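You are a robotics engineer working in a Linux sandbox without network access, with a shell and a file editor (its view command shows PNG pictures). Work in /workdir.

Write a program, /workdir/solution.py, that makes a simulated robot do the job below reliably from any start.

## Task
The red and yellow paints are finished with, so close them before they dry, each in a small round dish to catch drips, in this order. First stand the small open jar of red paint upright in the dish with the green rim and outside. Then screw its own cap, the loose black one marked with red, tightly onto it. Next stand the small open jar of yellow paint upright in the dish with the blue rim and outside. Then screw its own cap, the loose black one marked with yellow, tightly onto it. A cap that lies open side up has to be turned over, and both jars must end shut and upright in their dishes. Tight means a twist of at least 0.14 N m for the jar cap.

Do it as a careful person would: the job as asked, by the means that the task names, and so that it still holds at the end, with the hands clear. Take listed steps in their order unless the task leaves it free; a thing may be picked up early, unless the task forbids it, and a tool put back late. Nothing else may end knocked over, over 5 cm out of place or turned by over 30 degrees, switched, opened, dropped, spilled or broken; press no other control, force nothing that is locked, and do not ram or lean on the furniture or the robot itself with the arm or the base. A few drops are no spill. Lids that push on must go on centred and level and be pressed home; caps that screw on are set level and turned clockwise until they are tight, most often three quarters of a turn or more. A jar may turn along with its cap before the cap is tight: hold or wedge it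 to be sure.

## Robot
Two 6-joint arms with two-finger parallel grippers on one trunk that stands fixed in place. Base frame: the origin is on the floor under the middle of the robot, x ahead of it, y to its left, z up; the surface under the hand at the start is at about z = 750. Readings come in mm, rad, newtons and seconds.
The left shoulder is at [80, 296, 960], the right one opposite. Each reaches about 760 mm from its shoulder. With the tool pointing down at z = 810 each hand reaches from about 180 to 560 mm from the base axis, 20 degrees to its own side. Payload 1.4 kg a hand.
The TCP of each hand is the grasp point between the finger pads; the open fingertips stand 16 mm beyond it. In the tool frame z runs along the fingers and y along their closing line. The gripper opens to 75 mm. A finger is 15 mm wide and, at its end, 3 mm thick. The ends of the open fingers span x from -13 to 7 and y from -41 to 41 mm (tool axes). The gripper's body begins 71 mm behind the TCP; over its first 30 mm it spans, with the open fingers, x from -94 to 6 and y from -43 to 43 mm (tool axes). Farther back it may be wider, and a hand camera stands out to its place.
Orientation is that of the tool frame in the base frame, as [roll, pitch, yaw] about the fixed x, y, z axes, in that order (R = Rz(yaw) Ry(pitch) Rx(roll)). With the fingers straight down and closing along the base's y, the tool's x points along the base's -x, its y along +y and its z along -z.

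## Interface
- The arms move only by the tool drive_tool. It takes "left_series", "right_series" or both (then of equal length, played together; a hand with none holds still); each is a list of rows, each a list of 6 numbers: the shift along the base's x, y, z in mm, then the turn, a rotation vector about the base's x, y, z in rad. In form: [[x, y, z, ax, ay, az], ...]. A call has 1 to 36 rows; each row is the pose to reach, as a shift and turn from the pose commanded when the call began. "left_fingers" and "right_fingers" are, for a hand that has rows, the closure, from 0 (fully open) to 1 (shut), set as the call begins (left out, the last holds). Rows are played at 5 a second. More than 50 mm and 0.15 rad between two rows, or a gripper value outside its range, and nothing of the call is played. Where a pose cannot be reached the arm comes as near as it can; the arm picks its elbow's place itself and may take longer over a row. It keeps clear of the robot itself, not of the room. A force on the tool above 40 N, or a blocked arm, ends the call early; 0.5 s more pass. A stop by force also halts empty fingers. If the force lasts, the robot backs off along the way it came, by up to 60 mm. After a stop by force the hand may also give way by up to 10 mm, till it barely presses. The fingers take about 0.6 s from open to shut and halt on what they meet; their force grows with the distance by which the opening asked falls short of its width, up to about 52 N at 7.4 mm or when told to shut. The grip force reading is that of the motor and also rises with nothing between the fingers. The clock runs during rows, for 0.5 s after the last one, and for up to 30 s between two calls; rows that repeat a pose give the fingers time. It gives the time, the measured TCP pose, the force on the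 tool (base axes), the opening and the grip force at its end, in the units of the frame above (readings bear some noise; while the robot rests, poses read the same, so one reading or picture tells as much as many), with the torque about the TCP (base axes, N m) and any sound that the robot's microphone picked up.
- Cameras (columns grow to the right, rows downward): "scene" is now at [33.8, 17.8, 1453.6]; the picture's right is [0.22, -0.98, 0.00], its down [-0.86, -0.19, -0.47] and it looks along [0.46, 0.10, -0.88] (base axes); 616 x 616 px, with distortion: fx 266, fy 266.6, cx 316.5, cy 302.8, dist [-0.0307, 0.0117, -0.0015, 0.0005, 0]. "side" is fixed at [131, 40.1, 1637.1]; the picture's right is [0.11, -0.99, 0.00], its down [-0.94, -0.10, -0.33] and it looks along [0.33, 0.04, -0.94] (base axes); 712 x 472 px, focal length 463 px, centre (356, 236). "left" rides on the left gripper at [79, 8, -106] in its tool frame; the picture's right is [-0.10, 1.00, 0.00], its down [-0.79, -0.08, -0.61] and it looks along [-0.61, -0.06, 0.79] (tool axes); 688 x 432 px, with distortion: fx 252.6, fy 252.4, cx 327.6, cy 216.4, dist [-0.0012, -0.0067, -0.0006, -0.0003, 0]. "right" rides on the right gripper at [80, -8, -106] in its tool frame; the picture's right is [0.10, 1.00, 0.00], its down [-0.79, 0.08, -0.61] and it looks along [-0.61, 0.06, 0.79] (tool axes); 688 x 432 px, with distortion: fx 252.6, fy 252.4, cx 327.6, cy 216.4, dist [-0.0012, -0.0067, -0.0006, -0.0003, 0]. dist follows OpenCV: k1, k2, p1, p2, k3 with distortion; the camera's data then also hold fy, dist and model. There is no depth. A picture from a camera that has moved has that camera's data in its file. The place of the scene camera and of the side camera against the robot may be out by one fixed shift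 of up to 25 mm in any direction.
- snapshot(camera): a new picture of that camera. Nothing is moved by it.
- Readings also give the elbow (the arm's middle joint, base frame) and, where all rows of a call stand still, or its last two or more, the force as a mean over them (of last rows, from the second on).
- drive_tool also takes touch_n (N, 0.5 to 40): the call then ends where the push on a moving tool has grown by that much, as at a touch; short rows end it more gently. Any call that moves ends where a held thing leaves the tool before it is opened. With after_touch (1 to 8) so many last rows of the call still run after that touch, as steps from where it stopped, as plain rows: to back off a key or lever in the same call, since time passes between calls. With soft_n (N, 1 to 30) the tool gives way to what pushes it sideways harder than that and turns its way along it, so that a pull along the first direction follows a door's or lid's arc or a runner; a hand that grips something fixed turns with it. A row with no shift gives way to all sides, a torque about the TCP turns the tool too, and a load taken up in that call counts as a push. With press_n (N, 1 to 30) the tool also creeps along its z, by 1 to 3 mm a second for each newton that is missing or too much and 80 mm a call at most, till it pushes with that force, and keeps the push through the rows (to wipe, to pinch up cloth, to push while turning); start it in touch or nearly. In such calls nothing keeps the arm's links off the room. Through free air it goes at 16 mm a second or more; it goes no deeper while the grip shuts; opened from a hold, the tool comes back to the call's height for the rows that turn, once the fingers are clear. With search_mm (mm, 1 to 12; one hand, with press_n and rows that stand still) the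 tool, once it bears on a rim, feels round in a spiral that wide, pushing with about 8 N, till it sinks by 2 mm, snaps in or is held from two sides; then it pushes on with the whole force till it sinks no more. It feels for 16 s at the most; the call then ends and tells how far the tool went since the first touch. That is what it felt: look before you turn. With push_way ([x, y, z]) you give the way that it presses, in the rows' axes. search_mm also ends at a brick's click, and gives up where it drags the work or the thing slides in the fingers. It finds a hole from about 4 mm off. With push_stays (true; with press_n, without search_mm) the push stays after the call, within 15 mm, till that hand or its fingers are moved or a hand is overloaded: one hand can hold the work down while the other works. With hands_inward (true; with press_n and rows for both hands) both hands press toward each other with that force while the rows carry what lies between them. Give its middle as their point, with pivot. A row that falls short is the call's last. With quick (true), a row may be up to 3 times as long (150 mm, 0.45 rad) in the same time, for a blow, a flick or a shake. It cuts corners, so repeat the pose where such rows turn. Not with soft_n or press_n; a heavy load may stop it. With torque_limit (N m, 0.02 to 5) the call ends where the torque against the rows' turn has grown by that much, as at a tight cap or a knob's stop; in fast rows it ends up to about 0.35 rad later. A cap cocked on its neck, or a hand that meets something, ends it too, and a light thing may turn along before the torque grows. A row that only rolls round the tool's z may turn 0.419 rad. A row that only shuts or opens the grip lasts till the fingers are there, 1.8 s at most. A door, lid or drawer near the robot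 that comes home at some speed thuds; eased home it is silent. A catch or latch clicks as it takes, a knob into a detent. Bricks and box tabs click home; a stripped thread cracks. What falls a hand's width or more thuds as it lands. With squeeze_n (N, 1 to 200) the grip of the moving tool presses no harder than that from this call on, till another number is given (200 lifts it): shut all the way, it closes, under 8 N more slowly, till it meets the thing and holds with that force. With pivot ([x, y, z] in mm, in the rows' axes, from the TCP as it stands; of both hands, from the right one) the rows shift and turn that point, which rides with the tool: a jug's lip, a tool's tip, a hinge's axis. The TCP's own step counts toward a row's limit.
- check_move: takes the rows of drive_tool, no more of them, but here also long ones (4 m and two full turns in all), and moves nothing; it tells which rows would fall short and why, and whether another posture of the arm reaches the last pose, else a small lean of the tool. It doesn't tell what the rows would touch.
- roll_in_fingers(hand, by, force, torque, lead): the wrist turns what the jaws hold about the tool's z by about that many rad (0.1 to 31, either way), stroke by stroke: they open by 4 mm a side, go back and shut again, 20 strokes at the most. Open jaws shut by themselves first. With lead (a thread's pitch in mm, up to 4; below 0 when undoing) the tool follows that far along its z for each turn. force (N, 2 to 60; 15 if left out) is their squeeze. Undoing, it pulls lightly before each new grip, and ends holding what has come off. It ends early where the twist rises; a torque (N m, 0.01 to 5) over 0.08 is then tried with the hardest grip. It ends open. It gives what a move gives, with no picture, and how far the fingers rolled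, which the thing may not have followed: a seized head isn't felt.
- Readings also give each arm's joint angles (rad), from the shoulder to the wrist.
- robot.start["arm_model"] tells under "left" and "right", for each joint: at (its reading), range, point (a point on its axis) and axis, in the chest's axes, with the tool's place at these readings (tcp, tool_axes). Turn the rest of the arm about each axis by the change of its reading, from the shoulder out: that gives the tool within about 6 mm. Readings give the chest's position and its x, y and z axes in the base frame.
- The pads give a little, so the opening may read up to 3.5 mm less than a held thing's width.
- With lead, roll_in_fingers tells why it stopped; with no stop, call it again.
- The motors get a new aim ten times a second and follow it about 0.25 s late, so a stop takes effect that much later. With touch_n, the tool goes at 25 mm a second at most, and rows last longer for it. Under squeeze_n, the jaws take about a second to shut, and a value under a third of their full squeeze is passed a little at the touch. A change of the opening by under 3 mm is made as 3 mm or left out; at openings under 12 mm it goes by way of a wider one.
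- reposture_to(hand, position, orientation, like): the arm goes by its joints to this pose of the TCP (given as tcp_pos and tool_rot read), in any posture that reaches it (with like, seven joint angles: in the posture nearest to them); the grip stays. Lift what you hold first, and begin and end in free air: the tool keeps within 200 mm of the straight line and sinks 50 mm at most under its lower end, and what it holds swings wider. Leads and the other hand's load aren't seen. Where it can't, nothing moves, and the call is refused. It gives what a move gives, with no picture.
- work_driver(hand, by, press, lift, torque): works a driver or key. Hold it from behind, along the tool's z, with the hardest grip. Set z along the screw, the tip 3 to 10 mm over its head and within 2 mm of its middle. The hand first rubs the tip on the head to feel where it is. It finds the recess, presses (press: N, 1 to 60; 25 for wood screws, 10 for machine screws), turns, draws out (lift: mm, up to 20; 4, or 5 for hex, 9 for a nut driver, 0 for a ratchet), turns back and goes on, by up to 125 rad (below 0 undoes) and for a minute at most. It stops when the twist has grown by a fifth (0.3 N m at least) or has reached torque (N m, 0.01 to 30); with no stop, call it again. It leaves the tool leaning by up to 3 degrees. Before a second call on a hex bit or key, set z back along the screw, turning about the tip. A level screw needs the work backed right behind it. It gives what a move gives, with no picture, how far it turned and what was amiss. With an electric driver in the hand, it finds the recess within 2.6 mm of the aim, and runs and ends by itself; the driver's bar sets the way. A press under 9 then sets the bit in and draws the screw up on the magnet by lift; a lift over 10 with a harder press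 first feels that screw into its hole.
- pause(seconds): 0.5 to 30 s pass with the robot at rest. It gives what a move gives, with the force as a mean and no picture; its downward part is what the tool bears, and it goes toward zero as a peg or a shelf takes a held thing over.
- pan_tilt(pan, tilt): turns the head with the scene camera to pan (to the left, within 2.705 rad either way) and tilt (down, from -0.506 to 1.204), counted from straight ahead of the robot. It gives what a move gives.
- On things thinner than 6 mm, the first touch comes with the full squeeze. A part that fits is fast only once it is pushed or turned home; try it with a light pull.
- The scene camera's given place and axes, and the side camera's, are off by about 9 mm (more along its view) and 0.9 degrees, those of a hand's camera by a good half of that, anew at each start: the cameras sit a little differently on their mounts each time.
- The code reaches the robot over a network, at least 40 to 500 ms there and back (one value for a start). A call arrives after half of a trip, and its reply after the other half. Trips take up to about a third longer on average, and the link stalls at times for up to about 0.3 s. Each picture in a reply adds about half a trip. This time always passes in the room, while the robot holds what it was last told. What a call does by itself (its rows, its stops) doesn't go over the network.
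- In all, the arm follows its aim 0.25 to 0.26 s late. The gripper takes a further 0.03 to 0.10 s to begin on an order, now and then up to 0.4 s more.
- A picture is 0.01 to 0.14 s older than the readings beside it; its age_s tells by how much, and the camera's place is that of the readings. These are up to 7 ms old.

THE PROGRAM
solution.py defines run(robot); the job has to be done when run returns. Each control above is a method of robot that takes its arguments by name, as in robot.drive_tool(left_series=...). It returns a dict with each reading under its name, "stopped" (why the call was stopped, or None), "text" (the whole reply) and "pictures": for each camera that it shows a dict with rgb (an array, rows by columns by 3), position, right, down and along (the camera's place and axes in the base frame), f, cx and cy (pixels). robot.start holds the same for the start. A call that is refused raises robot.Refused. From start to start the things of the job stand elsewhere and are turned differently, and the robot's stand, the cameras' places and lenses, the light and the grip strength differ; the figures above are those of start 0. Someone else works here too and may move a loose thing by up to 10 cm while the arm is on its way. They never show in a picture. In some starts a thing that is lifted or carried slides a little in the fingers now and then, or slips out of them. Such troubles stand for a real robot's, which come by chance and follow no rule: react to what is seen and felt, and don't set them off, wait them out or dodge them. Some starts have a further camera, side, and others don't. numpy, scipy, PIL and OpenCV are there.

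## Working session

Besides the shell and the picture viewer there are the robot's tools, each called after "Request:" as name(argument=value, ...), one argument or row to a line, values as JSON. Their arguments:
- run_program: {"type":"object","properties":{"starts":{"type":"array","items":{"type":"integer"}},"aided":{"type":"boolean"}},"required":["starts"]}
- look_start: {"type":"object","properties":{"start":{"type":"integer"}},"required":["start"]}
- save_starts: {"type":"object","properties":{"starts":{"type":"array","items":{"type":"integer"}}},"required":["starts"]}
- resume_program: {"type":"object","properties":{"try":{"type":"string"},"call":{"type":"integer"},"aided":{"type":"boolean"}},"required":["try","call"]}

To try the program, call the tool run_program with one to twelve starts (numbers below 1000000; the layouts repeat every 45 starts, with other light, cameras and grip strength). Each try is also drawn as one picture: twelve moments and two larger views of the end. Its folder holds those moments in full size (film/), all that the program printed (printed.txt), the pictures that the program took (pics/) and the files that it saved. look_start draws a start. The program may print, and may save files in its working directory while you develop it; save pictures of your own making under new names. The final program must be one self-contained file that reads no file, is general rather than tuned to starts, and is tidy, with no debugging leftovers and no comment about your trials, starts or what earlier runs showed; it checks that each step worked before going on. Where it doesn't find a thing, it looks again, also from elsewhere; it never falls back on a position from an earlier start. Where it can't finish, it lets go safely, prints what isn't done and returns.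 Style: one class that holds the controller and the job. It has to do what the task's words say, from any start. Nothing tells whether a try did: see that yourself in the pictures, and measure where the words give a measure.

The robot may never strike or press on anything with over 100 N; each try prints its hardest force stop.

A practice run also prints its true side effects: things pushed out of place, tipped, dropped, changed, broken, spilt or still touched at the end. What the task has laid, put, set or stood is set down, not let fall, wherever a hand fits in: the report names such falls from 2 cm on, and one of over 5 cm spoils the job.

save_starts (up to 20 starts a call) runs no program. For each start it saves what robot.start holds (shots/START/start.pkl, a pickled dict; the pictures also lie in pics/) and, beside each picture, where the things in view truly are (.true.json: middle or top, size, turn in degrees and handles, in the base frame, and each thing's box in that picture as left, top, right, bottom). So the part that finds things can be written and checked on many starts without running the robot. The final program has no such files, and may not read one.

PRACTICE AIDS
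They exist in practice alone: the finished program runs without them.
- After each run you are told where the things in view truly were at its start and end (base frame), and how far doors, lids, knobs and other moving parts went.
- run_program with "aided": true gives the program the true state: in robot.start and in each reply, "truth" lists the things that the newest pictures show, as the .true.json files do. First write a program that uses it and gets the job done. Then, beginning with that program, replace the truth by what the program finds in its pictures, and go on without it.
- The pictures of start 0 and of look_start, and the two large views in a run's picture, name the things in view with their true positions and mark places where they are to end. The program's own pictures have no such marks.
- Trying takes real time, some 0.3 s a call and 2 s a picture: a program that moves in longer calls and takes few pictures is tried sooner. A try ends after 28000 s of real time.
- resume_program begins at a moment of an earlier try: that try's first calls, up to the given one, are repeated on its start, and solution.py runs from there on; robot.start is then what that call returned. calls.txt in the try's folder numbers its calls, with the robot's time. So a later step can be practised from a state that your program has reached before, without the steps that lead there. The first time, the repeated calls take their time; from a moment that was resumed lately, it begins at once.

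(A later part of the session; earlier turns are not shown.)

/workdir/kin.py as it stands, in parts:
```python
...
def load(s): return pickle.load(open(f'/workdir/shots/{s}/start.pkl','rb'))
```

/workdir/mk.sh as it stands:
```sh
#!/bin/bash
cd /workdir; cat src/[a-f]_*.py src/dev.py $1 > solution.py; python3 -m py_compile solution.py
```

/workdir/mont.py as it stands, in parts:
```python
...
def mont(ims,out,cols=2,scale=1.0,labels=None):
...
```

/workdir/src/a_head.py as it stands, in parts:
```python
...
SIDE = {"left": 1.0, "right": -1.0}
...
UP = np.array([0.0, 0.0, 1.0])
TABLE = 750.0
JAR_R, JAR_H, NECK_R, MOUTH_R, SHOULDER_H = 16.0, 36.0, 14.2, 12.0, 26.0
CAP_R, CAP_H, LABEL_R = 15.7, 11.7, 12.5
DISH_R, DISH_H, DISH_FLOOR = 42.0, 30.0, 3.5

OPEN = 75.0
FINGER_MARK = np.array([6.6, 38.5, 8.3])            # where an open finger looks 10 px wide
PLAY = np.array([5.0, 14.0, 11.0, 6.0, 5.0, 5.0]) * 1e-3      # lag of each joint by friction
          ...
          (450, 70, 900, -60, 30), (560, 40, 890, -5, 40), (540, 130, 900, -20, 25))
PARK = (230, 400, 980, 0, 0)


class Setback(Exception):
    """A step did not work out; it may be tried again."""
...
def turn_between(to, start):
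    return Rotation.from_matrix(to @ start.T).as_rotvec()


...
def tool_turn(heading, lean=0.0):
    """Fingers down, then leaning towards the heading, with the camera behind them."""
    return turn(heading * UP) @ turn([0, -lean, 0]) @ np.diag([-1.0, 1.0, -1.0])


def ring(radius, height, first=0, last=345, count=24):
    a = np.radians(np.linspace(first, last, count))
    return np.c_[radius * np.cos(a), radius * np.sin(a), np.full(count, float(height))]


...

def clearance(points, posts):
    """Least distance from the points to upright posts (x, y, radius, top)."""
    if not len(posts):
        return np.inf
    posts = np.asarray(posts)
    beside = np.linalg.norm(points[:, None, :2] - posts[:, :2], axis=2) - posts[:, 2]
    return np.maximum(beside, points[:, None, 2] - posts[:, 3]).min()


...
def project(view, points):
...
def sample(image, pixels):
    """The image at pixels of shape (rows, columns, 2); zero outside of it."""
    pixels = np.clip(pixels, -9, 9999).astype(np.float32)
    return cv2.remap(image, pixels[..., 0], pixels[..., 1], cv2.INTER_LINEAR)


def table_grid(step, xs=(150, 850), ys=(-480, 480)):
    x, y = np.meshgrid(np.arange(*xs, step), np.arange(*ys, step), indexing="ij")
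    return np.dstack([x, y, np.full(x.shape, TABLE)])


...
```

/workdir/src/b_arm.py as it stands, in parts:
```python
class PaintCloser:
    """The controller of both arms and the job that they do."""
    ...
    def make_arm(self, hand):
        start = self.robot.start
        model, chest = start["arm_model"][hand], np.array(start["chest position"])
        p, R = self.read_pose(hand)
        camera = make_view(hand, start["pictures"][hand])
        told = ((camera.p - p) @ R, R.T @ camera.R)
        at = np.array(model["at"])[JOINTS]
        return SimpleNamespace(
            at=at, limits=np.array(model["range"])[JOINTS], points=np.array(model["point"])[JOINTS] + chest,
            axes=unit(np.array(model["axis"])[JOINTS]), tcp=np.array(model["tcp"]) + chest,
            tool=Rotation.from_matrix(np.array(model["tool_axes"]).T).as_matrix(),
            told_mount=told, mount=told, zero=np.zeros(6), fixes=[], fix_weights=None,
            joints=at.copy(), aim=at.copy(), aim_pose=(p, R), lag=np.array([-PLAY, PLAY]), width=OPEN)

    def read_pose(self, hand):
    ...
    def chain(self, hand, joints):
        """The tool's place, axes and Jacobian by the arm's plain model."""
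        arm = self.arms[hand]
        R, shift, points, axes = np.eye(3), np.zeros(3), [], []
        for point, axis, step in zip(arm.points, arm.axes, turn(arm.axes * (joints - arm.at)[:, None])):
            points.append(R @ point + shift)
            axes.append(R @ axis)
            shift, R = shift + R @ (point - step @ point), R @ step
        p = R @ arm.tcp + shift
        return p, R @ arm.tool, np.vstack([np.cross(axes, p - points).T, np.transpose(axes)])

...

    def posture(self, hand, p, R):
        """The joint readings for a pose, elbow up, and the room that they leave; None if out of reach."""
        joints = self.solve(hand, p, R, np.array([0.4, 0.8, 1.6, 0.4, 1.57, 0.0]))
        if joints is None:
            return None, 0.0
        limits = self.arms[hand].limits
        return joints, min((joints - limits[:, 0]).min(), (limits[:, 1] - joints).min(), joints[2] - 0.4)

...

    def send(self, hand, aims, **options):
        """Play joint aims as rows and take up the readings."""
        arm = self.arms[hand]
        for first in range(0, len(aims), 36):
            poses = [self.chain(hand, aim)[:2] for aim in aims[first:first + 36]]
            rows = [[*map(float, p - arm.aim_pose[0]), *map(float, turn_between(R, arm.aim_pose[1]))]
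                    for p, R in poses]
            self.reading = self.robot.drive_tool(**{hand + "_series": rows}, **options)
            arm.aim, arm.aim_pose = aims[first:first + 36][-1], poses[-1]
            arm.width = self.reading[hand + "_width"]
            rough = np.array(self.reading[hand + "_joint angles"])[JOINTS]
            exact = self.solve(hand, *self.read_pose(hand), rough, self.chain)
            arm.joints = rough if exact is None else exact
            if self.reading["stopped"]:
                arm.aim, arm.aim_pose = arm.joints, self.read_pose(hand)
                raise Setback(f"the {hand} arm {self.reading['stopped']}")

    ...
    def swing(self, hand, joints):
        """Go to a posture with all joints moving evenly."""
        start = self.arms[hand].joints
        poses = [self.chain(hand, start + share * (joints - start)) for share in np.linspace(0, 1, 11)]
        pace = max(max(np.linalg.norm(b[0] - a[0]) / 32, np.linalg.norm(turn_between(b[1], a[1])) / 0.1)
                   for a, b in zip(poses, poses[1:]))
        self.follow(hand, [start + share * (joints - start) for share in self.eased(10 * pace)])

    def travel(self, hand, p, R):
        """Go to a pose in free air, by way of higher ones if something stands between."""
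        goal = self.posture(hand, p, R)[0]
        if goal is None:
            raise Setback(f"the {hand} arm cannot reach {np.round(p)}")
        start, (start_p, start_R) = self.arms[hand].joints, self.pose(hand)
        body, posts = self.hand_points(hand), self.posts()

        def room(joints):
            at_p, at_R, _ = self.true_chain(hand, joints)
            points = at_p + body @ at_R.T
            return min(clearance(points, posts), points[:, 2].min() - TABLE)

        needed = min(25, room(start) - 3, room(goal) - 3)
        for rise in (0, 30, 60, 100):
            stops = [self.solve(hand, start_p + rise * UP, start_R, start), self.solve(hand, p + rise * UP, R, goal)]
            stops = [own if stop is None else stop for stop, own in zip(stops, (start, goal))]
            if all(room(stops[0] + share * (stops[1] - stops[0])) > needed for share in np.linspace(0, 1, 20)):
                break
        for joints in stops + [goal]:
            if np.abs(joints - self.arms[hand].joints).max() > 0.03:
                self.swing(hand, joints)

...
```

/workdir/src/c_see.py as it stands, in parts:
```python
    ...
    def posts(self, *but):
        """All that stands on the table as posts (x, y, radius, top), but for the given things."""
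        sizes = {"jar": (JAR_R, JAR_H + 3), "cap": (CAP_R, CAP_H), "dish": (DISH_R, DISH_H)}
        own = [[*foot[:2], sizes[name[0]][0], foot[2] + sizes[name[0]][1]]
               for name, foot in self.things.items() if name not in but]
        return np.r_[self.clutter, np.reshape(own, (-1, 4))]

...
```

Request:
run_program(
  starts=[0,10],
)

```text
start 0: the program ran to its end; ended at 150 s after 97 calls; force stops 0; side effects: none; picture: runs/008_start0/film.png
truly, at the start (base frame, mm): 
truly, at the end (base frame, mm): 
    ~~~~~~~~~^^^^^^^^^^^^^^^^^^^^
  File "solution.py", line 844, in send
    try: super().send(hand,aims,**o)
         ~~~~~~~~~~~~^^^^^^^^^^^^^^^
  File "solution.py", line 437, in send
    self.reading = self.robot.drive_tool(**{hand + "_series": rows}, **options)
                   ~~~~~~~~~~~~~~~~~~~~~^^^^^^^^^^^^^^^^^^^^^^^^^^^^^^^^^^^^^^^
           ~~~~~~~~~~~~^^
Refused: row 1 steps farther than a row can; nothing moved

start 10: the program ran to its end; ended at 146 s after 98 calls; force stops 0; side effects: none; picture: runs/008_start10/film.png
truly, at the start (base frame, mm): 
truly, at the end (base frame, mm): 
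    ~~~~~~~~~^^^^^^^^^^^^^^^^^^^^
  File "solution.py", line 844, in send
    try: super().send(hand,aims,**o)
         ~~~~~~~~~~~~^^^^^^^^^^^^^^^
  File "solution.py", line 437, in send
    self.reading = self.robot.drive_tool(**{hand + "_series": rows}, **options)
                   ~~~~~~~~~~~~~~~~~~~~~^^^^^^^^^^^^^^^^^^^^^^^^^^^^^^^^^^^^^^^
           ~~~~~~~~~~~~^^
Refused: row 1 steps farther than a row can; nothing moved
```

```bash
cd /workdir && cat runs/008_start0/dev.txt | head -70; echo; cat runs/008_start10/dev.txt | head -60
```

```text
  60.8 placed 13 64 lift 0.5687159267355296 5.538934858
  60.8 left [ 2.02 -0.17  0.15 -3.09  2.15 -1.54] [-2.82 -3.8   4.38] [ 0.01  0.27 -0.01] [1.18 1.19 1.08 0.16 0.23 0.23]
  60.8 right [-1.4   0.49 -0.25  1.64  1.18  5.95] [ 4.07 -6.65 -3.66] [-0.14  0.17  0.09] [1.34 1.35 1.15 0.2  0.25 0.28]
  60.8 {('jar', 'red'): array([591. , -27.5, 750. ]), ('cap', 'red'): array([571.  ,  96.29, 750.  ]), ('dish', 'green'): array([330.91, 177.91, 750.  ]), ('jar', 'yellow'): array([657.2, -27.6, 750. ]), ('cap', 'yellow'): array([664.4,  93.2, 750. ]), ('dish', 'blue'): array([339.67, -53.33, 750.  ])} 9 15.155887966000002
  85.5   look 13 left spots 13 12 d [ 1.45  1.7  -0.31] [ 0.03 -0.21  0.15]
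  88.5 first [-0.59 -0.29 -0.26] [-0.05  0.21 -0.3 ] lag [ 2.87 15.01  4.53 -1.04 -4.15 -3.76] tau [-0.51 -0.39 -0.12  0.14  0.2  -0.05] [0.4, 1.2, 1.2]
  95.6 then 7.1 [-0.59 -0.12 -1.01] [-0.02  0.03 -0.3 ] lag [  1.86 -16.53   6.18  -3.5    3.17   0.44] tau [-0.06  0.14 -0.54 -0.65  0.06  0.  ] [2.2, -0.8, -1.5]
  95.6   look 14 left spots 5 5 d [ 0.49 -0.16 -0.45] [-0.05 -0.02  0.06]
  97.5 first [-0.14 -1.8  -1.68] [-0.11 -0.31 -0.01] lag [ -5.33  16.07 -18.71  13.24   1.66  -6.93] tau [ 0.67  0.97  1.7   1.19 -0.25  0.05] [-5.3, 0.5, -0.1]
 104.6 then 7.1 [-0.82 -0.19  1.34] [-0.01  0.14 -0.13] lag [  1.21 -15.66   4.67  -1.26   2.88   4.18] tau [ 0.02 -0.53 -1.28 -1.03 -0.05  0.07] [3.8, -1.8, -0.6]
 104.6   look 15 left spots 7 7 d [-0.25 -0.39 -0.28] [-0.04  0.07 -0.12]
 106.3 first [0.81 0.98 0.48] [-0.05  0.16 -0.19] lag [  4.26 -18.62  11.99  -7.87   3.12  10.37] tau [-0.12 -0.4  -1.44 -1.21  0.04  0.01] [4.7, -1.7, -1.2]
 107.3 then 1.0 [-0.01  0.08  0.22] [-0.08  0.05 -0.24] lag [  4.57 -18.49  12.58  -8.82   2.74  14.85] tau [-0.32 -0.62 -1.8  -1.48  0.14 -0.02] [5.7, -1.6, -1.2]
 107.3   look 16 left spots 6 5 d [0.6  0.88 0.08] [-0.04 -0.05  0.04]
 109.1 first [-0.93  0.36  0.04] [-0.03  0.17  0.15] lag [ -2.63 -17.18   9.62  -9.8    2.74  -4.95] tau [-0.15 -0.66 -1.61 -1.2   0.01  0.1 ] [4.8, -1.8, -0.6]
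 116.2 then 7.1 [-0.91  0.66 -0.02] [ 0.14  0.38 -0.15] lag [-1.13  8.02 -3.89  1.42  0.26 -1.99] tau [ 0.23  0.04  0.49  0.49 -0.07  0.05] [-1.9, 0.1, 0.8]
 116.2   look 17 left spots 6 5 d [-0.78 -1.81  0.11] [-0.06 -0.04 -0.24]
 117.9 first [ 1.2   1.76 -0.85] [-0.03 -0.03  0.11] lag [ 5.56  9.53 -7.94  3.56 -0.2  11.91] tau [-0.22  0.91  2.67  2.19  0.17 -0.22] [-7.8, 4.3, 1.8]
 122.0 then 4.1 [-0.24  0.01 -0.5 ] [0.09 0.12 0.23] lag [-2.6   8.96 -5.92  0.85  1.47 -6.41] tau [ 0.39  0.48  1.44  1.18 -0.12 -0.03] [-4.7, 1.1, 1.0]
 122.0   look 18 left spots 7 5 d [-0.27 -0.8   0.05] [-0.06 -0.03 -0.1 ]
 123.9 first [ 0.34 -0.33 -0.75] [0.01 0.05 0.02] lag [ -2.11 -20.63  -1.85  -0.13   1.99  -6.99] tau [ 0.3   0.68  0.34 -0.11 -0.09  0.04] [-0.5, -0.6, -1.8]
 131.0 then 7.1 [-1.14  0.38 -0.33] [ 0.08  0.09 -0.22] lag [-1.04 10.61 -7.42  6.7   1.06 -2.45] tau [ 0.21  0.59  1.16  0.82 -0.07  0.02] [-3.5, 0.9, 0.0]
 131.0   look 19 left spots 9 9 d [ 0.46  0.46 -0.1 ] [ 0.01 -0.03  0.12]
 132.7 first [-1.41  1.56 -0.81] [ 0.22  0.43 -0.13] lag [ 0.05  8.1   6.5  -9.97  1.47 -1.27] tau [ 0.03  0.2   0.79  0.74 -0.07  0.02] [-2.4, 0.9, 0.9]
 140.0 then 7.3 [-2.23  1.26 -1.2 ] [0.31 0.4  0.16] lag [-1.73  8.65  1.38  1.43 -0.06  1.13] tau [ 0.02  0.16  0.98  0.89  0.02 -0.07] [-3.3, 1.5, 1.2]
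 140.0   look 20 left spots 5 5 d [ 0.19 -0.06  0.18] [-0.04  0.04 -0.01]
 142.0 push 4 [-1.98  0.78 -1.58] [0.18 0.47 0.14] lag [ 0.19 15.92  6.62 -8.93  4.95 -2.53] tau [ 0.16 -0.76  0.15  0.53 -0.16 -0.01] [-2.1, 0.5, 2.7]
 142.0   look 21 left spots 5 5 d [ 0.05  0.28 -0.1 ] [-0.01 -0.04  0.02]
 143.9 push 8 [-2.17  1.61 -1.87] [0.18 0.44 0.16] lag [  1.24  36.49  11.98 -12.55   9.36  -1.74] tau [ 0.06 -2.55 -0.95  0.5  -0.26  0.05] [-0.9, 0.1, 6.8]
 143.9   look 22 left spots 5 5 d [ 0.3  -0.25  0.39] [-0.09  0.1   0.  ]
 145.9 push 15 [-2.48  1.4  -2.08] [0.24 0.49 0.04] lag [ -0.11  70.65  24.31 -20.43  15.22  -1.51] tau [-0.53 -5.14 -2.81  0.06 -0.18 -0.06] [1.9, 0.6, 11.9]
 145.9   look 23 left spots 4 4 d [ 0.5  -0.08  0.51] [-0.13  0.03  0.13]
 147.8 push 25 [-2.53  2.12 -2.72] [0.35 0.82 0.17] lag [  1.   113.19  52.11 -41.19  25.95  -1.91] tau [-0.2  -8.97 -4.32  0.72 -0.4  -0.01] [0.7, 0.2, 21.9]
 147.8   look 24 left spots 5 5 d [ 0.55 -0.86  1.21] [-0.18  0.01  0.04]
 149.7 push 30 [-4.09  2.89 -3.28] [0.4 1.2 0.1] lag [  2.1  136.18  58.45 -49.68  32.13   0.01] tau [-0.4  -9.86 -4.29  1.22 -0.27 -0.02] [-0.7, 1.3, 24.9]
 149.7   look 25 left spots 5 5 d [ 2.35 -1.91  1.22] [-0.16 -0.01  0.02]
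 149.7 Traceback (most recent call last):
  File "solution.py", line 857, in devrun
    try: f(d)
         ~^^^
  File "solution.py", line 877, in f
    d.move(h,p+60*UP,R);d.go_to(h,PARK)
    ~~~~~~^^^^^^^^^^^^^
  File "solution.py", line 488, in move
    self.follow(hand, self.line(hand, p, R, speed))
    ~~~~~~~~~~~^^^^^^^^^^^^^^^^^^^^^^^^^^^^^^^^^^^^
  File "solution.py", line 460, in follow
    self.send(hand, aims + [aim])
    ~~~~~~~~~^^^^^^^^^^^^^^^^^^^^
  File "solution.py", line 844, in send
    try: super().send(hand,aims,**o)
         ~~~~~~~~~~~~^^^^^^^^^^^^^^^
  File "solution.py", line 437, in send
    self.reading = self.robot.drive_tool(**{hand + "_series": rows}, **options)
                   ~~~~~~~~~~~~~~~~~~~~~^^^^^^^^^^^^^^^^^^^^^^^^^^^^^^^^^^^^^^^
           ~~~~~~~~~~~~^^
Refused: row 1 steps farther than a row can; nothing moved


  58.8 placed 13 65 lift 0.6956425238956312 5.879562539
  58.8 left [-1.6   0.4  -0.39 -0.57 -0.82 -0.04] [ 8.48 -2.17 -4.42] [ 0.33 -0.18 -0.02] [1.26 1.17 1.05 0.2  0.31 0.28]
  58.8 right [ 0.14  0.05  0.27 -3.55 -1.38  0.51] [ 1.68 -1.74 -0.63] [-0.51 -0.39 -0.01] [1.14 1.64 1.26 0.23 0.33 0.35]
  58.8 {('jar', 'red'): array([548.33, -56.67, 750.  ]), ('cap', 'red'): array([523.4,  64.8, 750. ]), ('dish', 'green'): array([267.6 , 147.08, 750.  ]), ('jar', 'yellow'): array([614., -54., 750.]), ('cap', 'yellow'): array([617.,  66., 750.]), ('dish', 'blue'): array([ 412.71, -100.  ,  750.  ])} 8 15.210260504999999
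  84.0   look 13 left spots 17 14 d [2.2  1.47 0.12] [-0.04 -0.18  0.24]
  86.9 first [-2.5   1.29 -1.11] [0.46 0.42 0.12] lag [ 3.57 13.2   3.71 -9.52  2.6  -0.66] tau [-0.3  -0.41 -0.11  0.17  0.07 -0.07] [0.2, 0.8, 1.3]
  93.8 then 6.9 [ 0.34 -0.22 -0.49] [0.1  0.08 0.07] lag [  1.18 -12.08  10.4   -4.62   3.43   2.31] tau [ 0.1  -0.33 -1.04 -0.88 -0.04  0.07] [2.9, -1.8, -0.8]
  93.8   look 14 left spots 9 9 d [ 0.82 -0.38 -0.44] [-0.01 -0.19 -0.03]
  95.4 first [-1.17 -0.5  -0.15] [ 0.18 -0.22 -0.35] lag [ -2.88  14.17 -10.14   2.66   0.9    0.08] tau [-0.18  1.11  2.03  1.42  0.08 -0.01] [-5.4, 3.0, -0.1]
 102.1 then 6.7 [-0.92  0.14  0.27] [ 0.03  0.23 -0.01] lag [  1.79 -11.67  -0.31  -5.89   5.76  -1.97] tau [ 0.12  0.44  0.82  0.58 -0.05 -0.02] [-2.4, 0.9, 0.0]
 102.1   look 15 left spots 12 11 d [-0.17 -0.24  0.16] [-0.05 -0.04 -0.06]
 103.7 first [ 1.19  0.04 -0.75] [ 0.14 -0.03  0.24] lag [  2.45 -16.64   7.69  -8.75   2.16   1.6 ] tau [-0.78 -0.88 -2.25 -1.74  0.3  -0.01] [7.4, -1.6, -1.0]
 107.5 then 3.8 [-0.12  0.42  0.26] [0.11 0.09 0.07] lag [ 2.22  8.25  3.65 -3.44  5.11 -0.7 ] tau [-0.43  0.16  1.24  1.17  0.18 -0.1 ] [-3.6, 3.0, 1.7]
 107.5   look 16 left spots 10 9 d [0.85 0.52 0.26] [-0.06 -0.12  0.09]
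 109.1 first [ 2.82 -0.43  1.33] [-0.01 -0.41  0.32] lag [ -2.12 -17.75   6.91  -6.9    3.43  -2.76] tau [-0.   -0.13 -1.26 -1.19 -0.01  0.09] [4.2, -2.1, -1.8]
 115.8 then 6.7 [0.4  0.41 0.52] [-0.02  0.11 -0.08] lag [  1.53 -16.05  13.29 -11.13   0.47   0.12] tau [ 0.27  0.26  0.06 -0.14 -0.08  0.02] [-0.2, -0.6, -0.9]
 115.8   look 17 left spots 12 9 d [-0.38 -0.65 -0.24] [ 0.02 -0.04 -0.14]
 117.4 first [-1.48  0.85 -1.72] [ 0.14  0.21 -0.41] lag [ 1.03 12.38 -8.75  5.13 -0.78  8.23] tau [-0.38  0.24  1.33  1.2   0.16 -0.11] [-3.8, 3.0, 1.6]
 122.2 then 4.8 [ 0.04  0.12 -0.1 ] [ 0.11  0.11 -0.06] lag [ -0.21 -19.6    7.64  -3.26  -2.12  -3.95] tau [ 0.21 -0.62 -1.76 -1.43 -0.04  0.07] [4.9, -3.0, -1.1]
 122.2   look 18 left spots 10 9 d [ 0.03  0.77 -0.12] [ 0.08 -0.06  0.08]
 124.0 first [ 0.7   1.17 -0.7 ] [ 0.14 -0.03  0.02] lag [  0.98 -22.     2.32  -1.47  -2.58  -2.77] tau [-0.04  0.62 -0.01 -0.42  0.06  0.01] [1.0, -0.4, -2.2]
 127.9 then 3.9 [ 0.12  0.45 -0.3 ] [ 0.01 -0.12 -0.16] lag [  2.21  13.6  -11.94   6.45  -3.95   5.6 ] tau [-0.45  0.35  1.66  1.49  0.2  -0.1 ] [-4.8, 3.6, 1.7]
 127.9   look 19 left spots 10 10 d [0.29 0.42 0.2 ] [-0.02 -0.    0.03]
 129.7 first [-1.4   1.01 -0.32] [0.03 0.12 0.23] lag [ 2.88 16.62 -4.68  0.16 -2.97  2.51] tau [ 0.32 -0.41 -0.41 -0.15 -0.1   0.03] [0.5, -1.1, 0.7]
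 136.4 then 6.7 [-0.8   0.95 -0.24] [ 0.31  0.06 -0.11] lag [ -1.35 -12.55 -12.02   2.64   3.4   -2.84] tau [-0.23  1.    0.76  0.18  0.09 -0.07] [-0.8, 1.1, -2.0]
 136.4   look 20 left spots 9 9 d [-0.15 -0.27 -0.38] [-0.03  0.04  0.02]
 138.1 push 4 [-1.06  0.88 -1.08] [ 0.12  0.14 -0.  ] lag [ 0.5  19.85  3.68 -2.38  1.11  0.72] tau [-0.24 -0.72  0.3   0.68  0.03  0.04] [-2.1, 1.5, 2.9]
 138.1   look 21 left spots 9 9 d [0.55 0.05 0.68] [ 0.07 -0.   -0.02]
 139.9 push 8 [-1.05  0.71 -1.03] [ 0.3   0.17 -0.02] lag [-0.89 38.32 12.86 -7.24  1.4  -0.49] tau [-0.41 -1.61  0.19  1.04 -0.02 -0.06] [-3.1, 2.6, 5.6]
 139.9   look 22 left spots 9 9 d [0.24 0.31 0.46] [-0.11 -0.04  0.06]
 141.7 push 15 [-0.97  1.01 -1.29] [0.13 0.33 0.02] lag [  0.24  69.61  32.4  -18.13   7.48   0.99] tau [-0.06 -4.68 -1.86  0.77 -0.06 -0.06] [-1.1, 0.8, 12.2]
 141.7   look 23 left spots 9 9 d [ 0.55 -0.3   0.93] [-0.06  0.05  0.01]
 143.5 push 25 [-1.24  1.34 -1.93] [0.17 0.7  0.02] lag [  1.42 113.74  59.3  -34.44  13.75   2.67] tau [ 0.07 -8.09 -3.88  0.66 -0.21 -0.  ] [0.2, -0.3, 19.8]
 143.5   look 24 left spots 9 9 d [ 0.69 -0.7   1.17] [-0.12 -0.18  0.02]
 145.3 push 30 [-3.23  1.35 -2.81] [0.36 0.94 0.02] lag [ -0.28 137.06  65.59 -41.27  14.9    1.24] tau [ -0.28 -10.59  -5.62   0.35  -0.11  -0.02] [2.7, -0.6, 25.0]
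 145.3   look 25 left spots 9 9 d [ 2.83 -0.73  2.2 ] [-0.19 -0.32  0.11]
 145.3 Traceback (most recent call last):
  File "solution.py", line 857, in devrun
    try: f(d)
         ~^^^
  File "solution.py", line 877, in f
    d.move(h,p+60*UP,R);d.go_to(h,PARK)
    ~~~~~~^^^^^^^^^^^^^
  File "solution.py", line 488, in move
    self.follow(hand, self.line(hand, p, R, speed))
    ~~~~~~~~~~~^^^^^^^^^^^^^^^^^^^^^^^^^^^^^^^^^^^^
  File "solution.py", line 460, in follow
    self.send(hand, aims + [aim])
    ~~~~~~~~~^^^^^^^^^^^^^^^^^^^^
  File "solution.py", line 844, in send
    try: super().send(hand,aims,**o)
         ~~~~~~~~~~~~^^^^^^^^^^^^^^^
  File "solution.py", line 437, in send
    self.reading = self.robot.drive_tool(**{hand + "_series": rows}, **options)
                   ~~~~~~~~~~~~~~~~~~~~~^^^^^^^^^^^^^^^^^^^^^^^^^^^^^^^^^^^^^^^
           ~~~~~~~~~~~~^^
```

```bash
cd /workdir && cat ho.py && cat off1.py && cat mont.py && python3 -c "
import pickle,numpy as np
np.set_printoptions(precision=2,suppress=True,linewidth=150)
s=pickle.load(open('shots/0/start.pkl','rb'))
for h in('left','right'):
  m=s['arm_model'][h]
  for k in m: print(h,k,np.array(m[k]).tolist())
"
```

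```text
from kin import *
np.set_printoptions(precision=2,suppress=True,linewidth=170)
d=load(0);G=Arm(d,'left');T=Arm(d,'right')
def pts(w,sg):
    P=[[7,s*(w/2+2),16] for s in(1,-1)]+[[x,s*max(45,w/2+28),z] for x in(7,-90) for s in(1,-1) for z in(-45,-75)]+[[100,8*sg,-110],[84,8*sg,-126],[84,8*sg,-94],[84,8*sg+14,-110],[84,8*sg-14,-110]]
    P+=[[-44+30*np.cos(a),30*np.sin(a),-180] for a in np.arange(0,6.28,0.8)]
    return np.array(P,float)
def frame(u,y,a):
    # tool whose closing line is y and that holds a thing with axis u (pointing to the hand) at lean a
    z0=-u;x0=np.cross(y,z0);R=np.c_[x0,y,z0]
    return R@rv([0,-np.radians(a),0])
print(frame(np.array([0,0,1.]),np.array([0,1.,0]),30)-tool(0,30))
for a in(25,35,45):
  res=[]
  for c in([400,0,850.],):
    for psi in range(30,151,15):
      for e in range(0,61,15):
        u=np.array([np.cos(np.radians(e))*np.cos(np.radians(psi)),np.cos(np.radians(e))*np.sin(np.radians(psi)),-np.sin(np.radians(e))])
        h=np.cross(u,[0,0,1.]);h/=np.linalg.norm(h)
        for rho in range(-90,91,30):
            y=rv(u*np.radians(rho))@h*-1
            RG=frame(u,y,a);q,er,m=G.ik(np.array(c),RG,n=30)
            if er>1 or m<0.1: continue
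            for s in(1,-1):
                RT=frame(-u,s*np.cross(u,y),0);q2,er2,m2=T.ik(np.array(c),RT,n=30)
                if er2>1 or m2<0.1: continue
                low=min((pts(32,1)@RG.T)[:,2].min(),(pts(50,-1)@RT.T)[:,2].min())
                res.append((min(m,m2),low,psi,e,rho,s,RG[2,0],RG[2,2],RT[2,0],q,q2))
  res.sort(key=lambda r:-(min(r[0],0.4)*100+r[1]))
  print(a,len(res))
  for r in res[:6]: print(np.array(r[:9]),r[9],r[10])
import sys,os,pickle,time
os.chdir('/tmp');sys.path.insert(0,'/workdir')
from solution import *
from mont import log
from kin import load
for st in(0,10):
    L=log(5,st)
    class Rb:
        start=load(st)
        def snapshot(s,camera): return {'pictures':{camera:s.pic}}
    r=Rb();d=Dev(r)
    def tk(e):
        r.pic=e['pic']
        if e['cam'] in SIDE: d.arms[e['cam']].joints=np.array(e['st'][e['cam']+'_joint angles'])[JOINTS]
        return d.take(e['cam'])
    sc=tk(L[0]);E={h:[e for e in L if e['cam']==h] for h in SIDE}
    t=time.time();views=d.map_table(sc,{h:[tk(e) for e in E[h][:6]] for h in SIDE});print(len(views),len(d.spots),d.lift,time.time()-t)
    for h,a in d.arms.items(): print(h,np.degrees(a.zero),a.mount[0]-a.told_mount[0],np.degrees(turn_between(a.mount[1],a.told_mount[1])),np.abs([x[1] for x in a.fixes]).max(0)*[1,1,1,57,57,57])
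    t=time.time();d.take_stock(views);print(d.things,time.time()-t);print(d.clutter[:,[0,1,3]].astype(int).tolist())
import sys,pickle,cv2,numpy as np
def mont(ims,out,cols=2,scale=1.0,labels=None):
    H=max(i.shape[0] for i in ims);W=max(i.shape[1] for i in ims)
    rows=(len(ims)+cols-1)//cols
    M=np.zeros((rows*H,cols*W,3),np.uint8)
    for k,i in enumerate(ims):
        i=np.ascontiguousarray(i).copy()
        if labels is not None: cv2.putText(i,str(labels[k]),(4,16),0,0.55,(0,255,255),2)
        M[k//cols*H:k//cols*H+i.shape[0],k%cols*W:k%cols*W+i.shape[1]]=i
    if scale!=1: M=cv2.resize(M,None,fx=scale,fy=scale,interpolation=cv2.INTER_CUBIC if scale>1 else cv2.INTER_AREA)
    cv2.imwrite(out,M[...,::-1])
def log(run,st='*'):
    import glob
    return pickle.load(open(glob.glob(f'/workdir/runs/{int(run):03d}_start{st}/log.pkl')[0],'rb'))
if __name__=='__main__':
    L=log(sys.argv[1]); idx=eval(sys.argv[2]); cols=int(sys.argv[3]); sc=float(sys.argv[4])
    mont([L[i]['pic']['rgb'] for i in idx],'v/a.png',cols,sc,[f"{i} {L[i]['cam']} {L[i]['tag']}" for i in idx])
left at [0.21415, 0.33545, 0.0, 1.48528, 1.3268, 1.58214, 0.21415]
left range [[-2.58309, 3.01942], [-1.53589, 2.05949], [0.0, 0.0], [0.03491, 3.05433], [-1.53589, 1.53589], [0.03491, 3.10669], [-2.05949, 2.05949]]
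left point [[60.0, 300.0, -40.9], [79.5, 295.7, 0.0], [79.5, 295.7, 0.0], [164.5, 277.3, 249.3], [410.9, 223.7, 246.8], [449.1, 215.4, 172.6], [410.4, 224.2, 137.5]]
left axis [[0.0, 0.0, -1.0], [0.2124, 0.9772, 0.0], [0.0, 0.0, 0.0], [0.2124, 0.9772, 0.0], [0.2124, 0.9772, 0.0], [0.9772, -0.2124, -0.006], [0.0034, -0.0123, 0.9999]]
left slides [False, False, False, False, False, False, False]
left tcp [365.9, 225.8, 6.7]
left tool_axes [[-1.0, -0.0001, 0.0034], [-0.0001, 0.9999, 0.0123], [-0.0034, 0.0123, -0.9999]]
right at [0.5976, 0.3728, 0.0, 1.53083, 1.23238, 1.56294, 0.59394]
right range [[-2.58309, 3.01942], [-1.53589, 2.05949], [0.0, 0.0], [0.03491, 3.05433], [-1.53589, 1.53589], [0.03491, 3.10669], [-2.05949, 2.05949]]
right point [[60.0, -300.0, -40.9], [76.5, -288.7, 0.0], [76.5, -288.7, 0.0], [156.0, -234.6, 245.9], [363.7, -93.3, 222.5], [396.7, -70.9, 148.7], [364.0, -92.8, 113.2]]
right axis [[0.0, 0.0, 1.0], [-0.5626, 0.8267, 0.0], [0.0, 0.0, 0.0], [-0.5626, 0.8267, 0.0], [-0.5626, 0.8267, 0.0], [-0.8267, -0.5626, -0.0055], [0.0001, 0.0096, -1.0]]
right slides [False, False, False, False, False, False, False]
right tcp [320.0, -91.7, -17.8]
right tool_axes [[-1.0, -0.0036, -0.0002], [-0.0036, 0.9999, 0.0096], [0.0001, 0.0096, -1.0]]
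```

View /workdir/runs/008_start0/film.png

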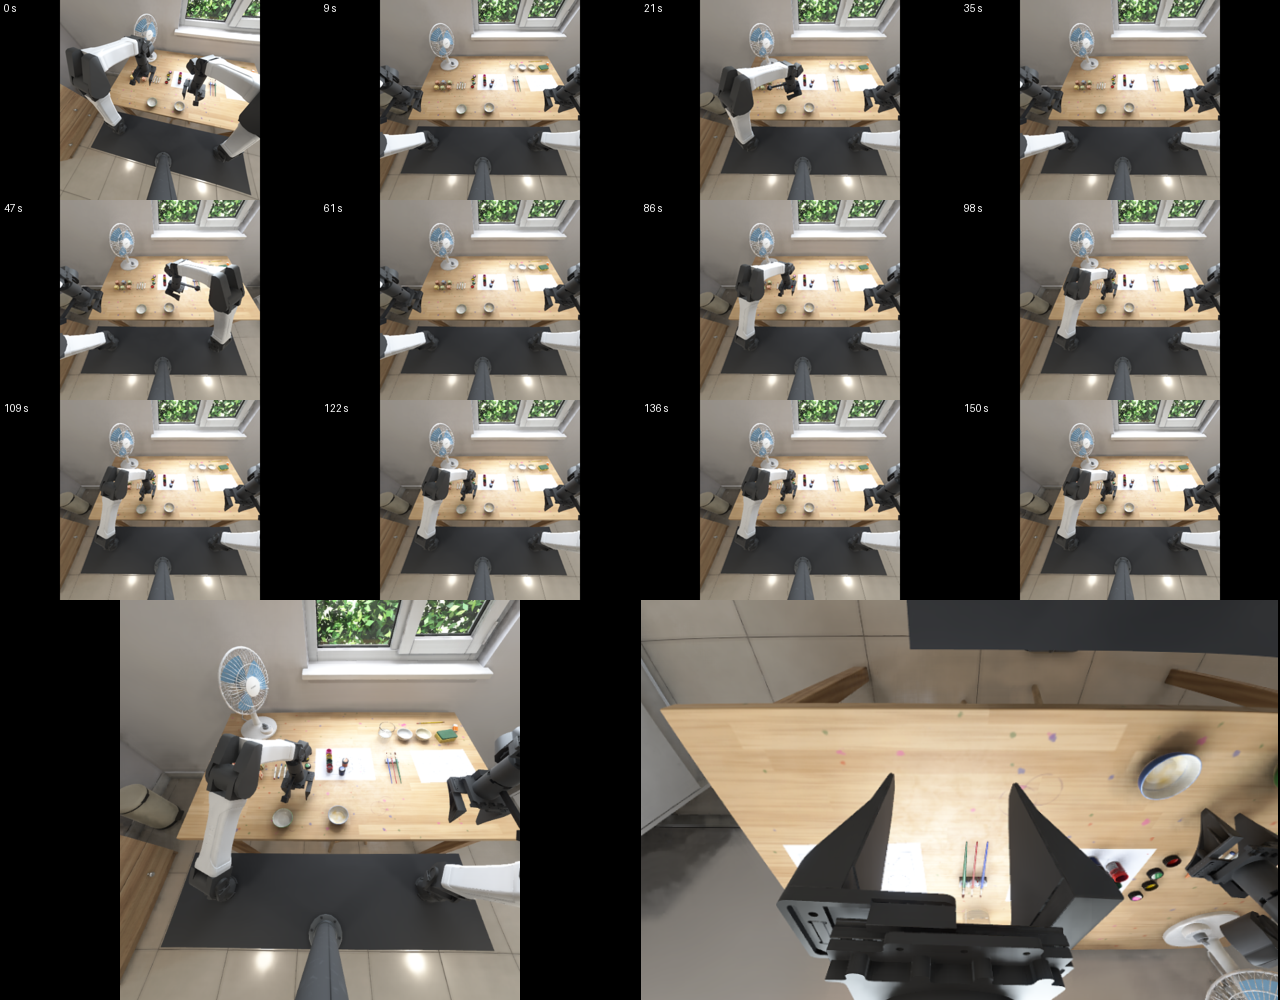

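```bash
cd /workdir && python3 - <<'E'
import re
a=open('src/a_head.py').read()
a=a.replace('''OPEN = 75.0
''','''SIZES = {"jar": (JAR_R, JAR_H + 3), "cap": (CAP_R, CAP_H), "dish": (DISH_R, DISH_H)}
TIP_HEIGHT = {"jar": 11.0, "cap": 2.0}              # of the fingertips over the foot of what they hold

OPEN, AJAR = 75.0, 46.0
GRIP = np.array([0.0, 0.0, 9.0])                    # a held thing's axis runs through this point of the tool
''')
a=a.replace('''def ring(radius''','''def grip_pose(foot, heading, lean, tip_height):
    """The tool's pose for holding an upright thing that stands on this foot."""
    R = tool_turn(heading, lean)
    return foot + (tip_height + 7 * (np.sin(lean) + np.cos(lean))) * UP - R @ GRIP, R


def ring(radius''')
a=a.replace('''def clearance(points, posts):
    """Least distance from the points to upright posts (x, y, radius, top)."""
    if not len(posts):
        return np.inf
    posts = np.asarray(posts)
    beside = np.linalg.norm(points[:, None, :2] - posts[:, :2], axis=2) - posts[:, 2]
    return np.maximum(beside, points[:, None, 2] - posts[:, 3]).min()
''','''def clearance(points, posts):
    """The distance from each point to the nearest of some upright posts (x, y, radius, top)."""
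    beside = np.linalg.norm(points[:, None, :2] - posts[:, :2], axis=2) - posts[:, 2]
    return np.maximum(beside, points[:, None, 2] - posts[:, 3]).min(1, initial=np.inf)
''')
a=a.replace('''PARK = (230, 400, 980, 0, 0)
''','''PARK = (230, 400, 980, 0, 0)
POSTURES = {"down": (0.4, 0.8, 1.6, 0.4, 1.57, 0.0), "give": (0.2, 1.1, 1.2, 1.0, 0.55, 1.4),
            "take": (0.45, 1.0, 1.75, -0.9, 0.7, 1.35)}
''')
open('src/a_head.py','w').write(a)

b=open('src/b_arm.py').read()
b=b.replace('''    def posture(self, hand, p, R):''','''    def posture(self, hand, p, R, like="down"):''')
b=b.replace("np.array([0.4, 0.8, 1.6, 0.4, 1.57, 0.0]))","np.array(POSTURES[like]))")
b=b.replace('''        arm = self.arms[hand]
        for first in range(0, len(aims), 36):
''','''        arm = self.arms[hand]
        aims = [a + share * (b - a) for a, b in zip([arm.aim] + aims, aims)
                for share in np.linspace(0, 1, 2 + int(0.75 * self.pace(hand, a, b)))[1:]]
        for first in range(0, len(aims), 36):
''')
b=b.replace('''    def send(self, hand, aims, **options):''','''    def pace(self, hand, start, end):
        """How many rows at full speed a short way between two postures takes."""
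        (start_p, start_R, _), (p, R, _) = self.chain(hand, start), self.chain(hand, end)
        return max(np.linalg.norm(p - start_p) / 32, np.linalg.norm(turn_between(R, start_R)) / 0.1)

    def send(self, hand, aims, **options):''')
b=b.replace('''        poses = [self.chain(hand, start + share * (joints - start)) for share in np.linspace(0, 1, 11)]
        pace = max(max(np.linalg.norm(b[0] - a[0]) / 32, np.linalg.norm(turn_between(b[1], a[1])) / 0.1)
                   for a, b in zip(poses, poses[1:]))
''','''        stops = np.linspace(start, joints, 11)
        pace = max(self.pace(hand, a, b) for a, b in zip(stops, stops[1:]))
''')
b=b.replace('''    def travel(self, hand, p, R):''','''    def travel(self, hand, p, R, like="down"):''')
b=b.replace("goal = self.posture(hand, p, R)[0]","goal = self.posture(hand, p, R, like)[0]")
b=b.replace("return min(clearance(points, posts), points[:, 2].min() - TABLE)","return min(clearance(points, posts).min(), points[:, 2].min() - TABLE)")
b=b.replace("lag=np.array([-PLAY, PLAY]), width=OPEN)","lag=np.array([-PLAY, PLAY]),\n            width=OPEN, load=None)")
open('src/b_arm.py','w').write(b)

c=open('src/c_see.py').read()
c=c.replace('''        sizes = {"jar": (JAR_R, JAR_H + 3), "cap": (CAP_R, CAP_H), "dish": (DISH_R, DISH_H)}
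        own = [[*foot[:2], sizes[name[0]][0], foot[2] + sizes[name[0]][1]]''','''        own = [[*foot[:2], SIZES[name[0]][0], foot[2] + SIZES[name[0]][1]]''')
open('src/c_see.py','w').write(c)
E
cat > vd.py <<'E'
import sys,os,pickle,glob,time
sys.path.insert(0,'/workdir')
_c=os.getcwd();os.chdir('/tmp')
from solution import *
os.chdir(_c)
from mont import mont
from kin import load
def dump(run,st='*'):
    D=pickle.load(open(glob.glob(f'/workdir/runs/{int(run):03d}_start{st}/dump.pkl')[0],'rb'))
    V=[]
    for d in D['views']:
        v=SimpleNamespace(**d);v.rgb=cv2.imdecode(v.rgb,1).astype(np.float32);v.free=np.unpackbits(v.free)[:v.rgb.shape[0]*v.rgb.shape[1]].reshape(v.rgb.shape[:2]).astype(np.float32);V.append(v)
    c=PaintCloser.__new__(PaintCloser);vars(c).update(D['state']);c.V=V;c.trk=D['trk']
    return c
def u8(a): return np.clip(a,0,255).astype(np.uint8)
def orthoview(v,xs=(150,850),ys=(-480,480),step=1.0,z=TABLE):
    g=table_grid(step,xs,ys)+(z-TABLE)*UP
    return u8(sample(v.rgb,project(v,g)))[::-1,::-1].copy()
def crop(v,pt,half=60,scale=3,marks=()):
    c=project(v,np.array(pt,float)) if len(pt)==3 else np.array(pt,float)
    M=np.float32([[scale,0,-(c[0]-half)*scale],[0,scale,-(c[1]-half)*scale]])
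    im=cv2.warpAffine(u8(v.rgb),M,(int(2*half*scale),)*2,flags=cv2.INTER_CUBIC)
    for P,col in marks:
        for q in project(v,P): cv2.circle(im,tuple(np.round((M@np.r_[q,1])*16).astype(int).tolist()),12,col,-1,cv2.LINE_AA,4)
    return im[::-1,::-1] if v.camera in SIDE else im
if __name__=='__main__':
    c=dump(sys.argv[1],sys.argv[2]);idx=list(eval(sys.argv[3]));cols=int(sys.argv[4]);sc=float(sys.argv[5])
    mont([u8(c.V[i].rgb)[::-1,::-1] if c.V[i].camera in SIDE else u8(c.V[i].rgb) for i in idx],'/workdir/v/a.png',cols,sc,[f"{i} {c.V[i].camera} {c.V[i].tag}" for i in idx])
E
./mk.sh t1.py; cat > /tmp/a.py <<'E'
from vd import *
ims=[]
for st in(0,10):
    c=dump(8,st);im=orthoview(c.V[0])
    for x,y,r,t in c.posts(): cv2.circle(im,(int(479-y),int(849-x)),int(r),(255,0,0) if t>770 else (0,0,255),1)
    ims.append(im)
mont(ims,'v/a.png',1,1)
E
PYTHONPATH=. python3 /tmp/a.py
```

```text
Traceback (most recent call last):
  File "/tmp/a.py", line 1, in <module>
    from vd import *
  File "/workdir/vd.py", line 4, in <module>
    from solution import *
  File "/workdir/solution.py", line 9, in <module>
    import cv2
ModuleNotFoundError: No module named 'cv2'
```

View /workdir/v/a.png

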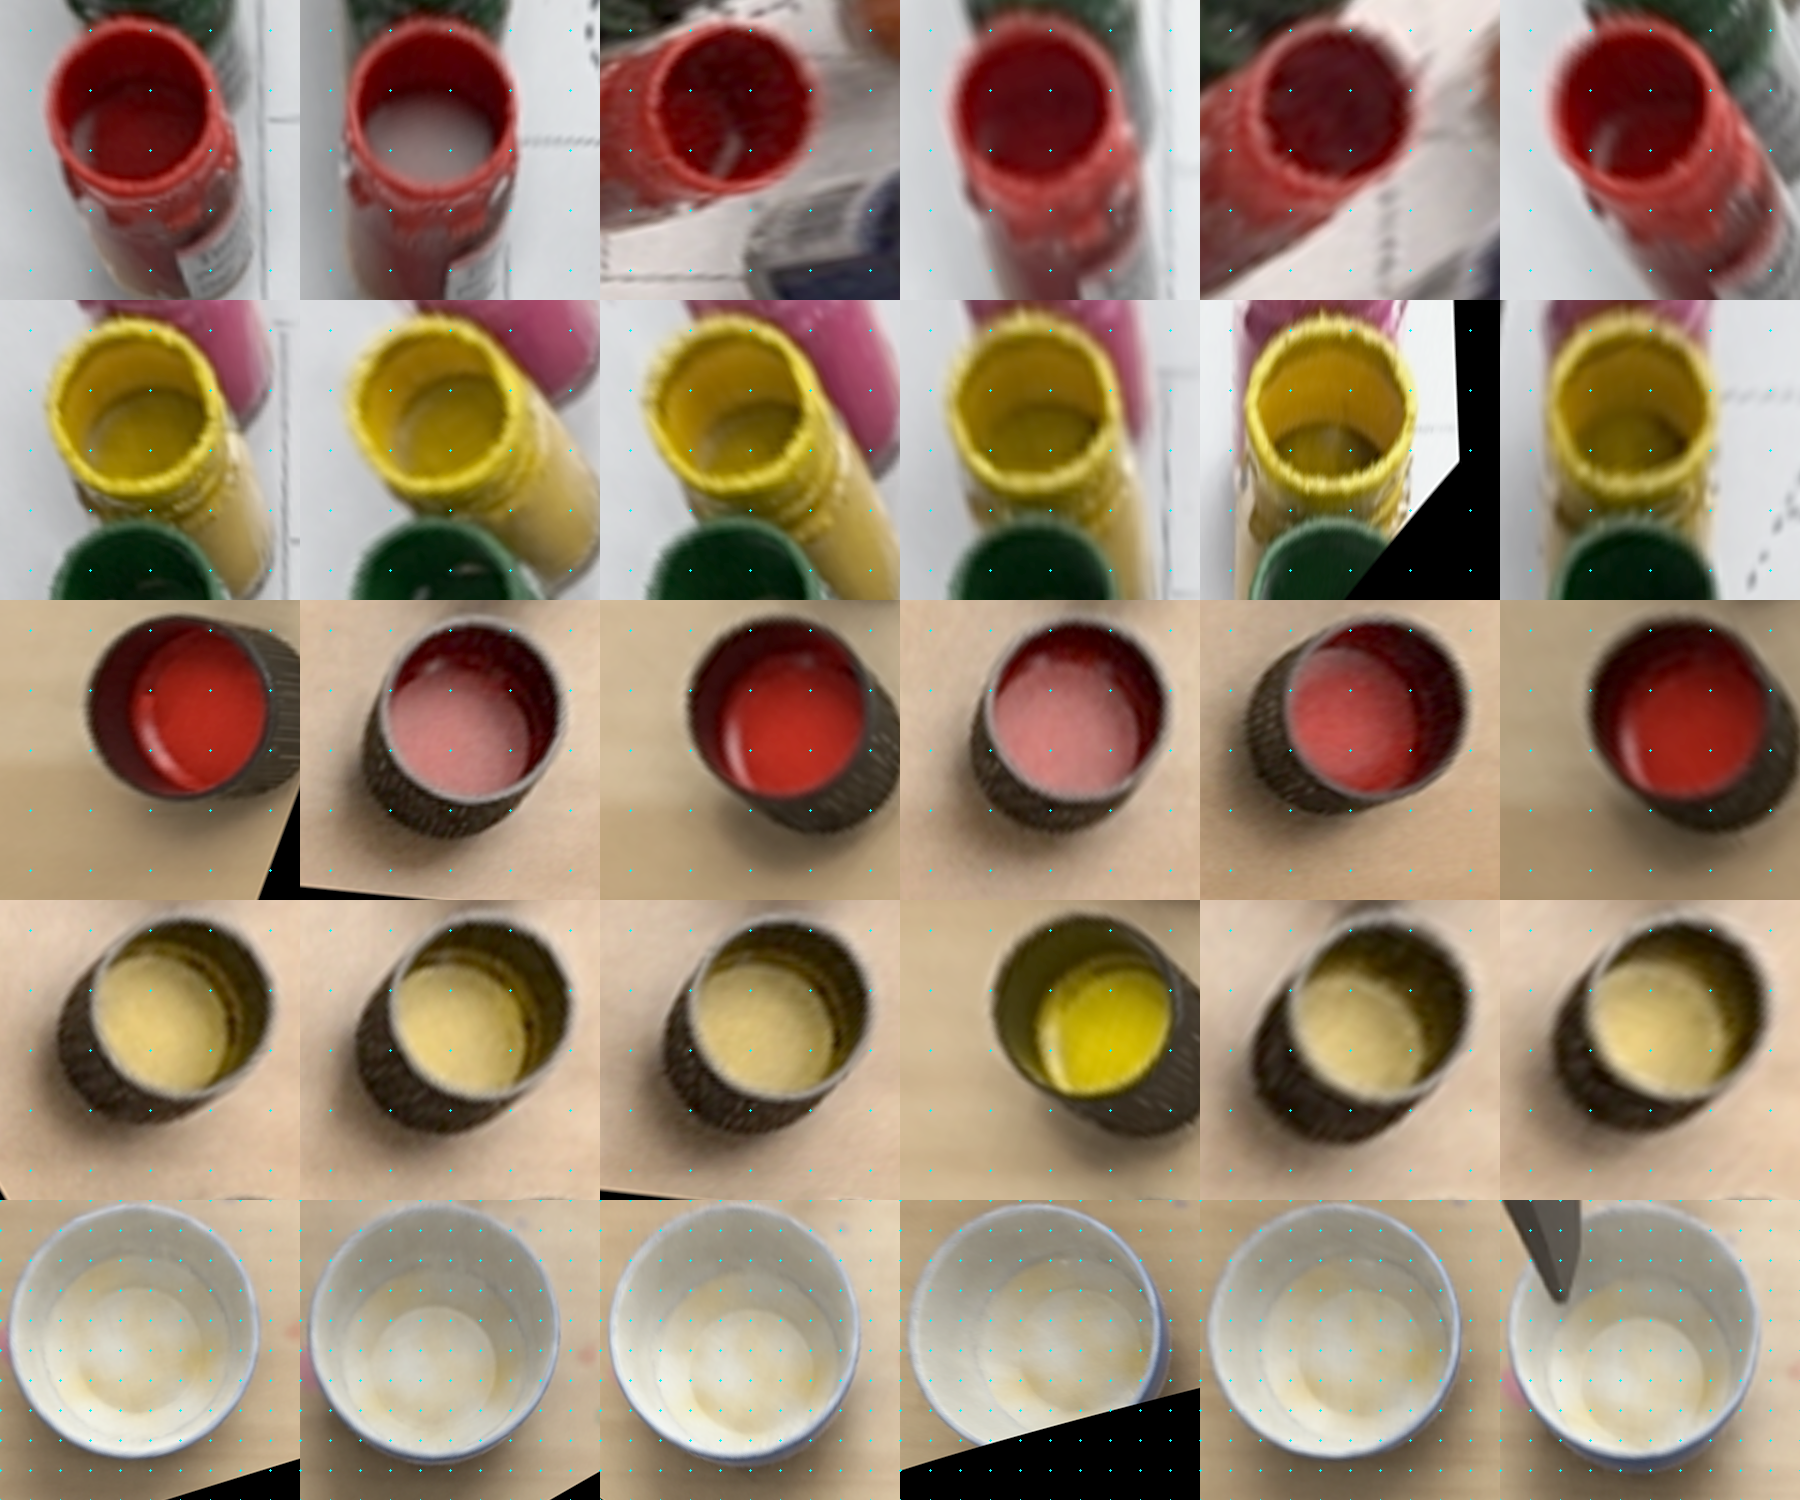

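```bash
cd /workdir && cat > py <<'E'
#!/bin/bash
cd /workdir; PYTHONPATH=/workdir:$PYTHONPATH python3 "$@"
E
chmod +x py; ./py /tmp/a.py
```

```text
(no output)
```

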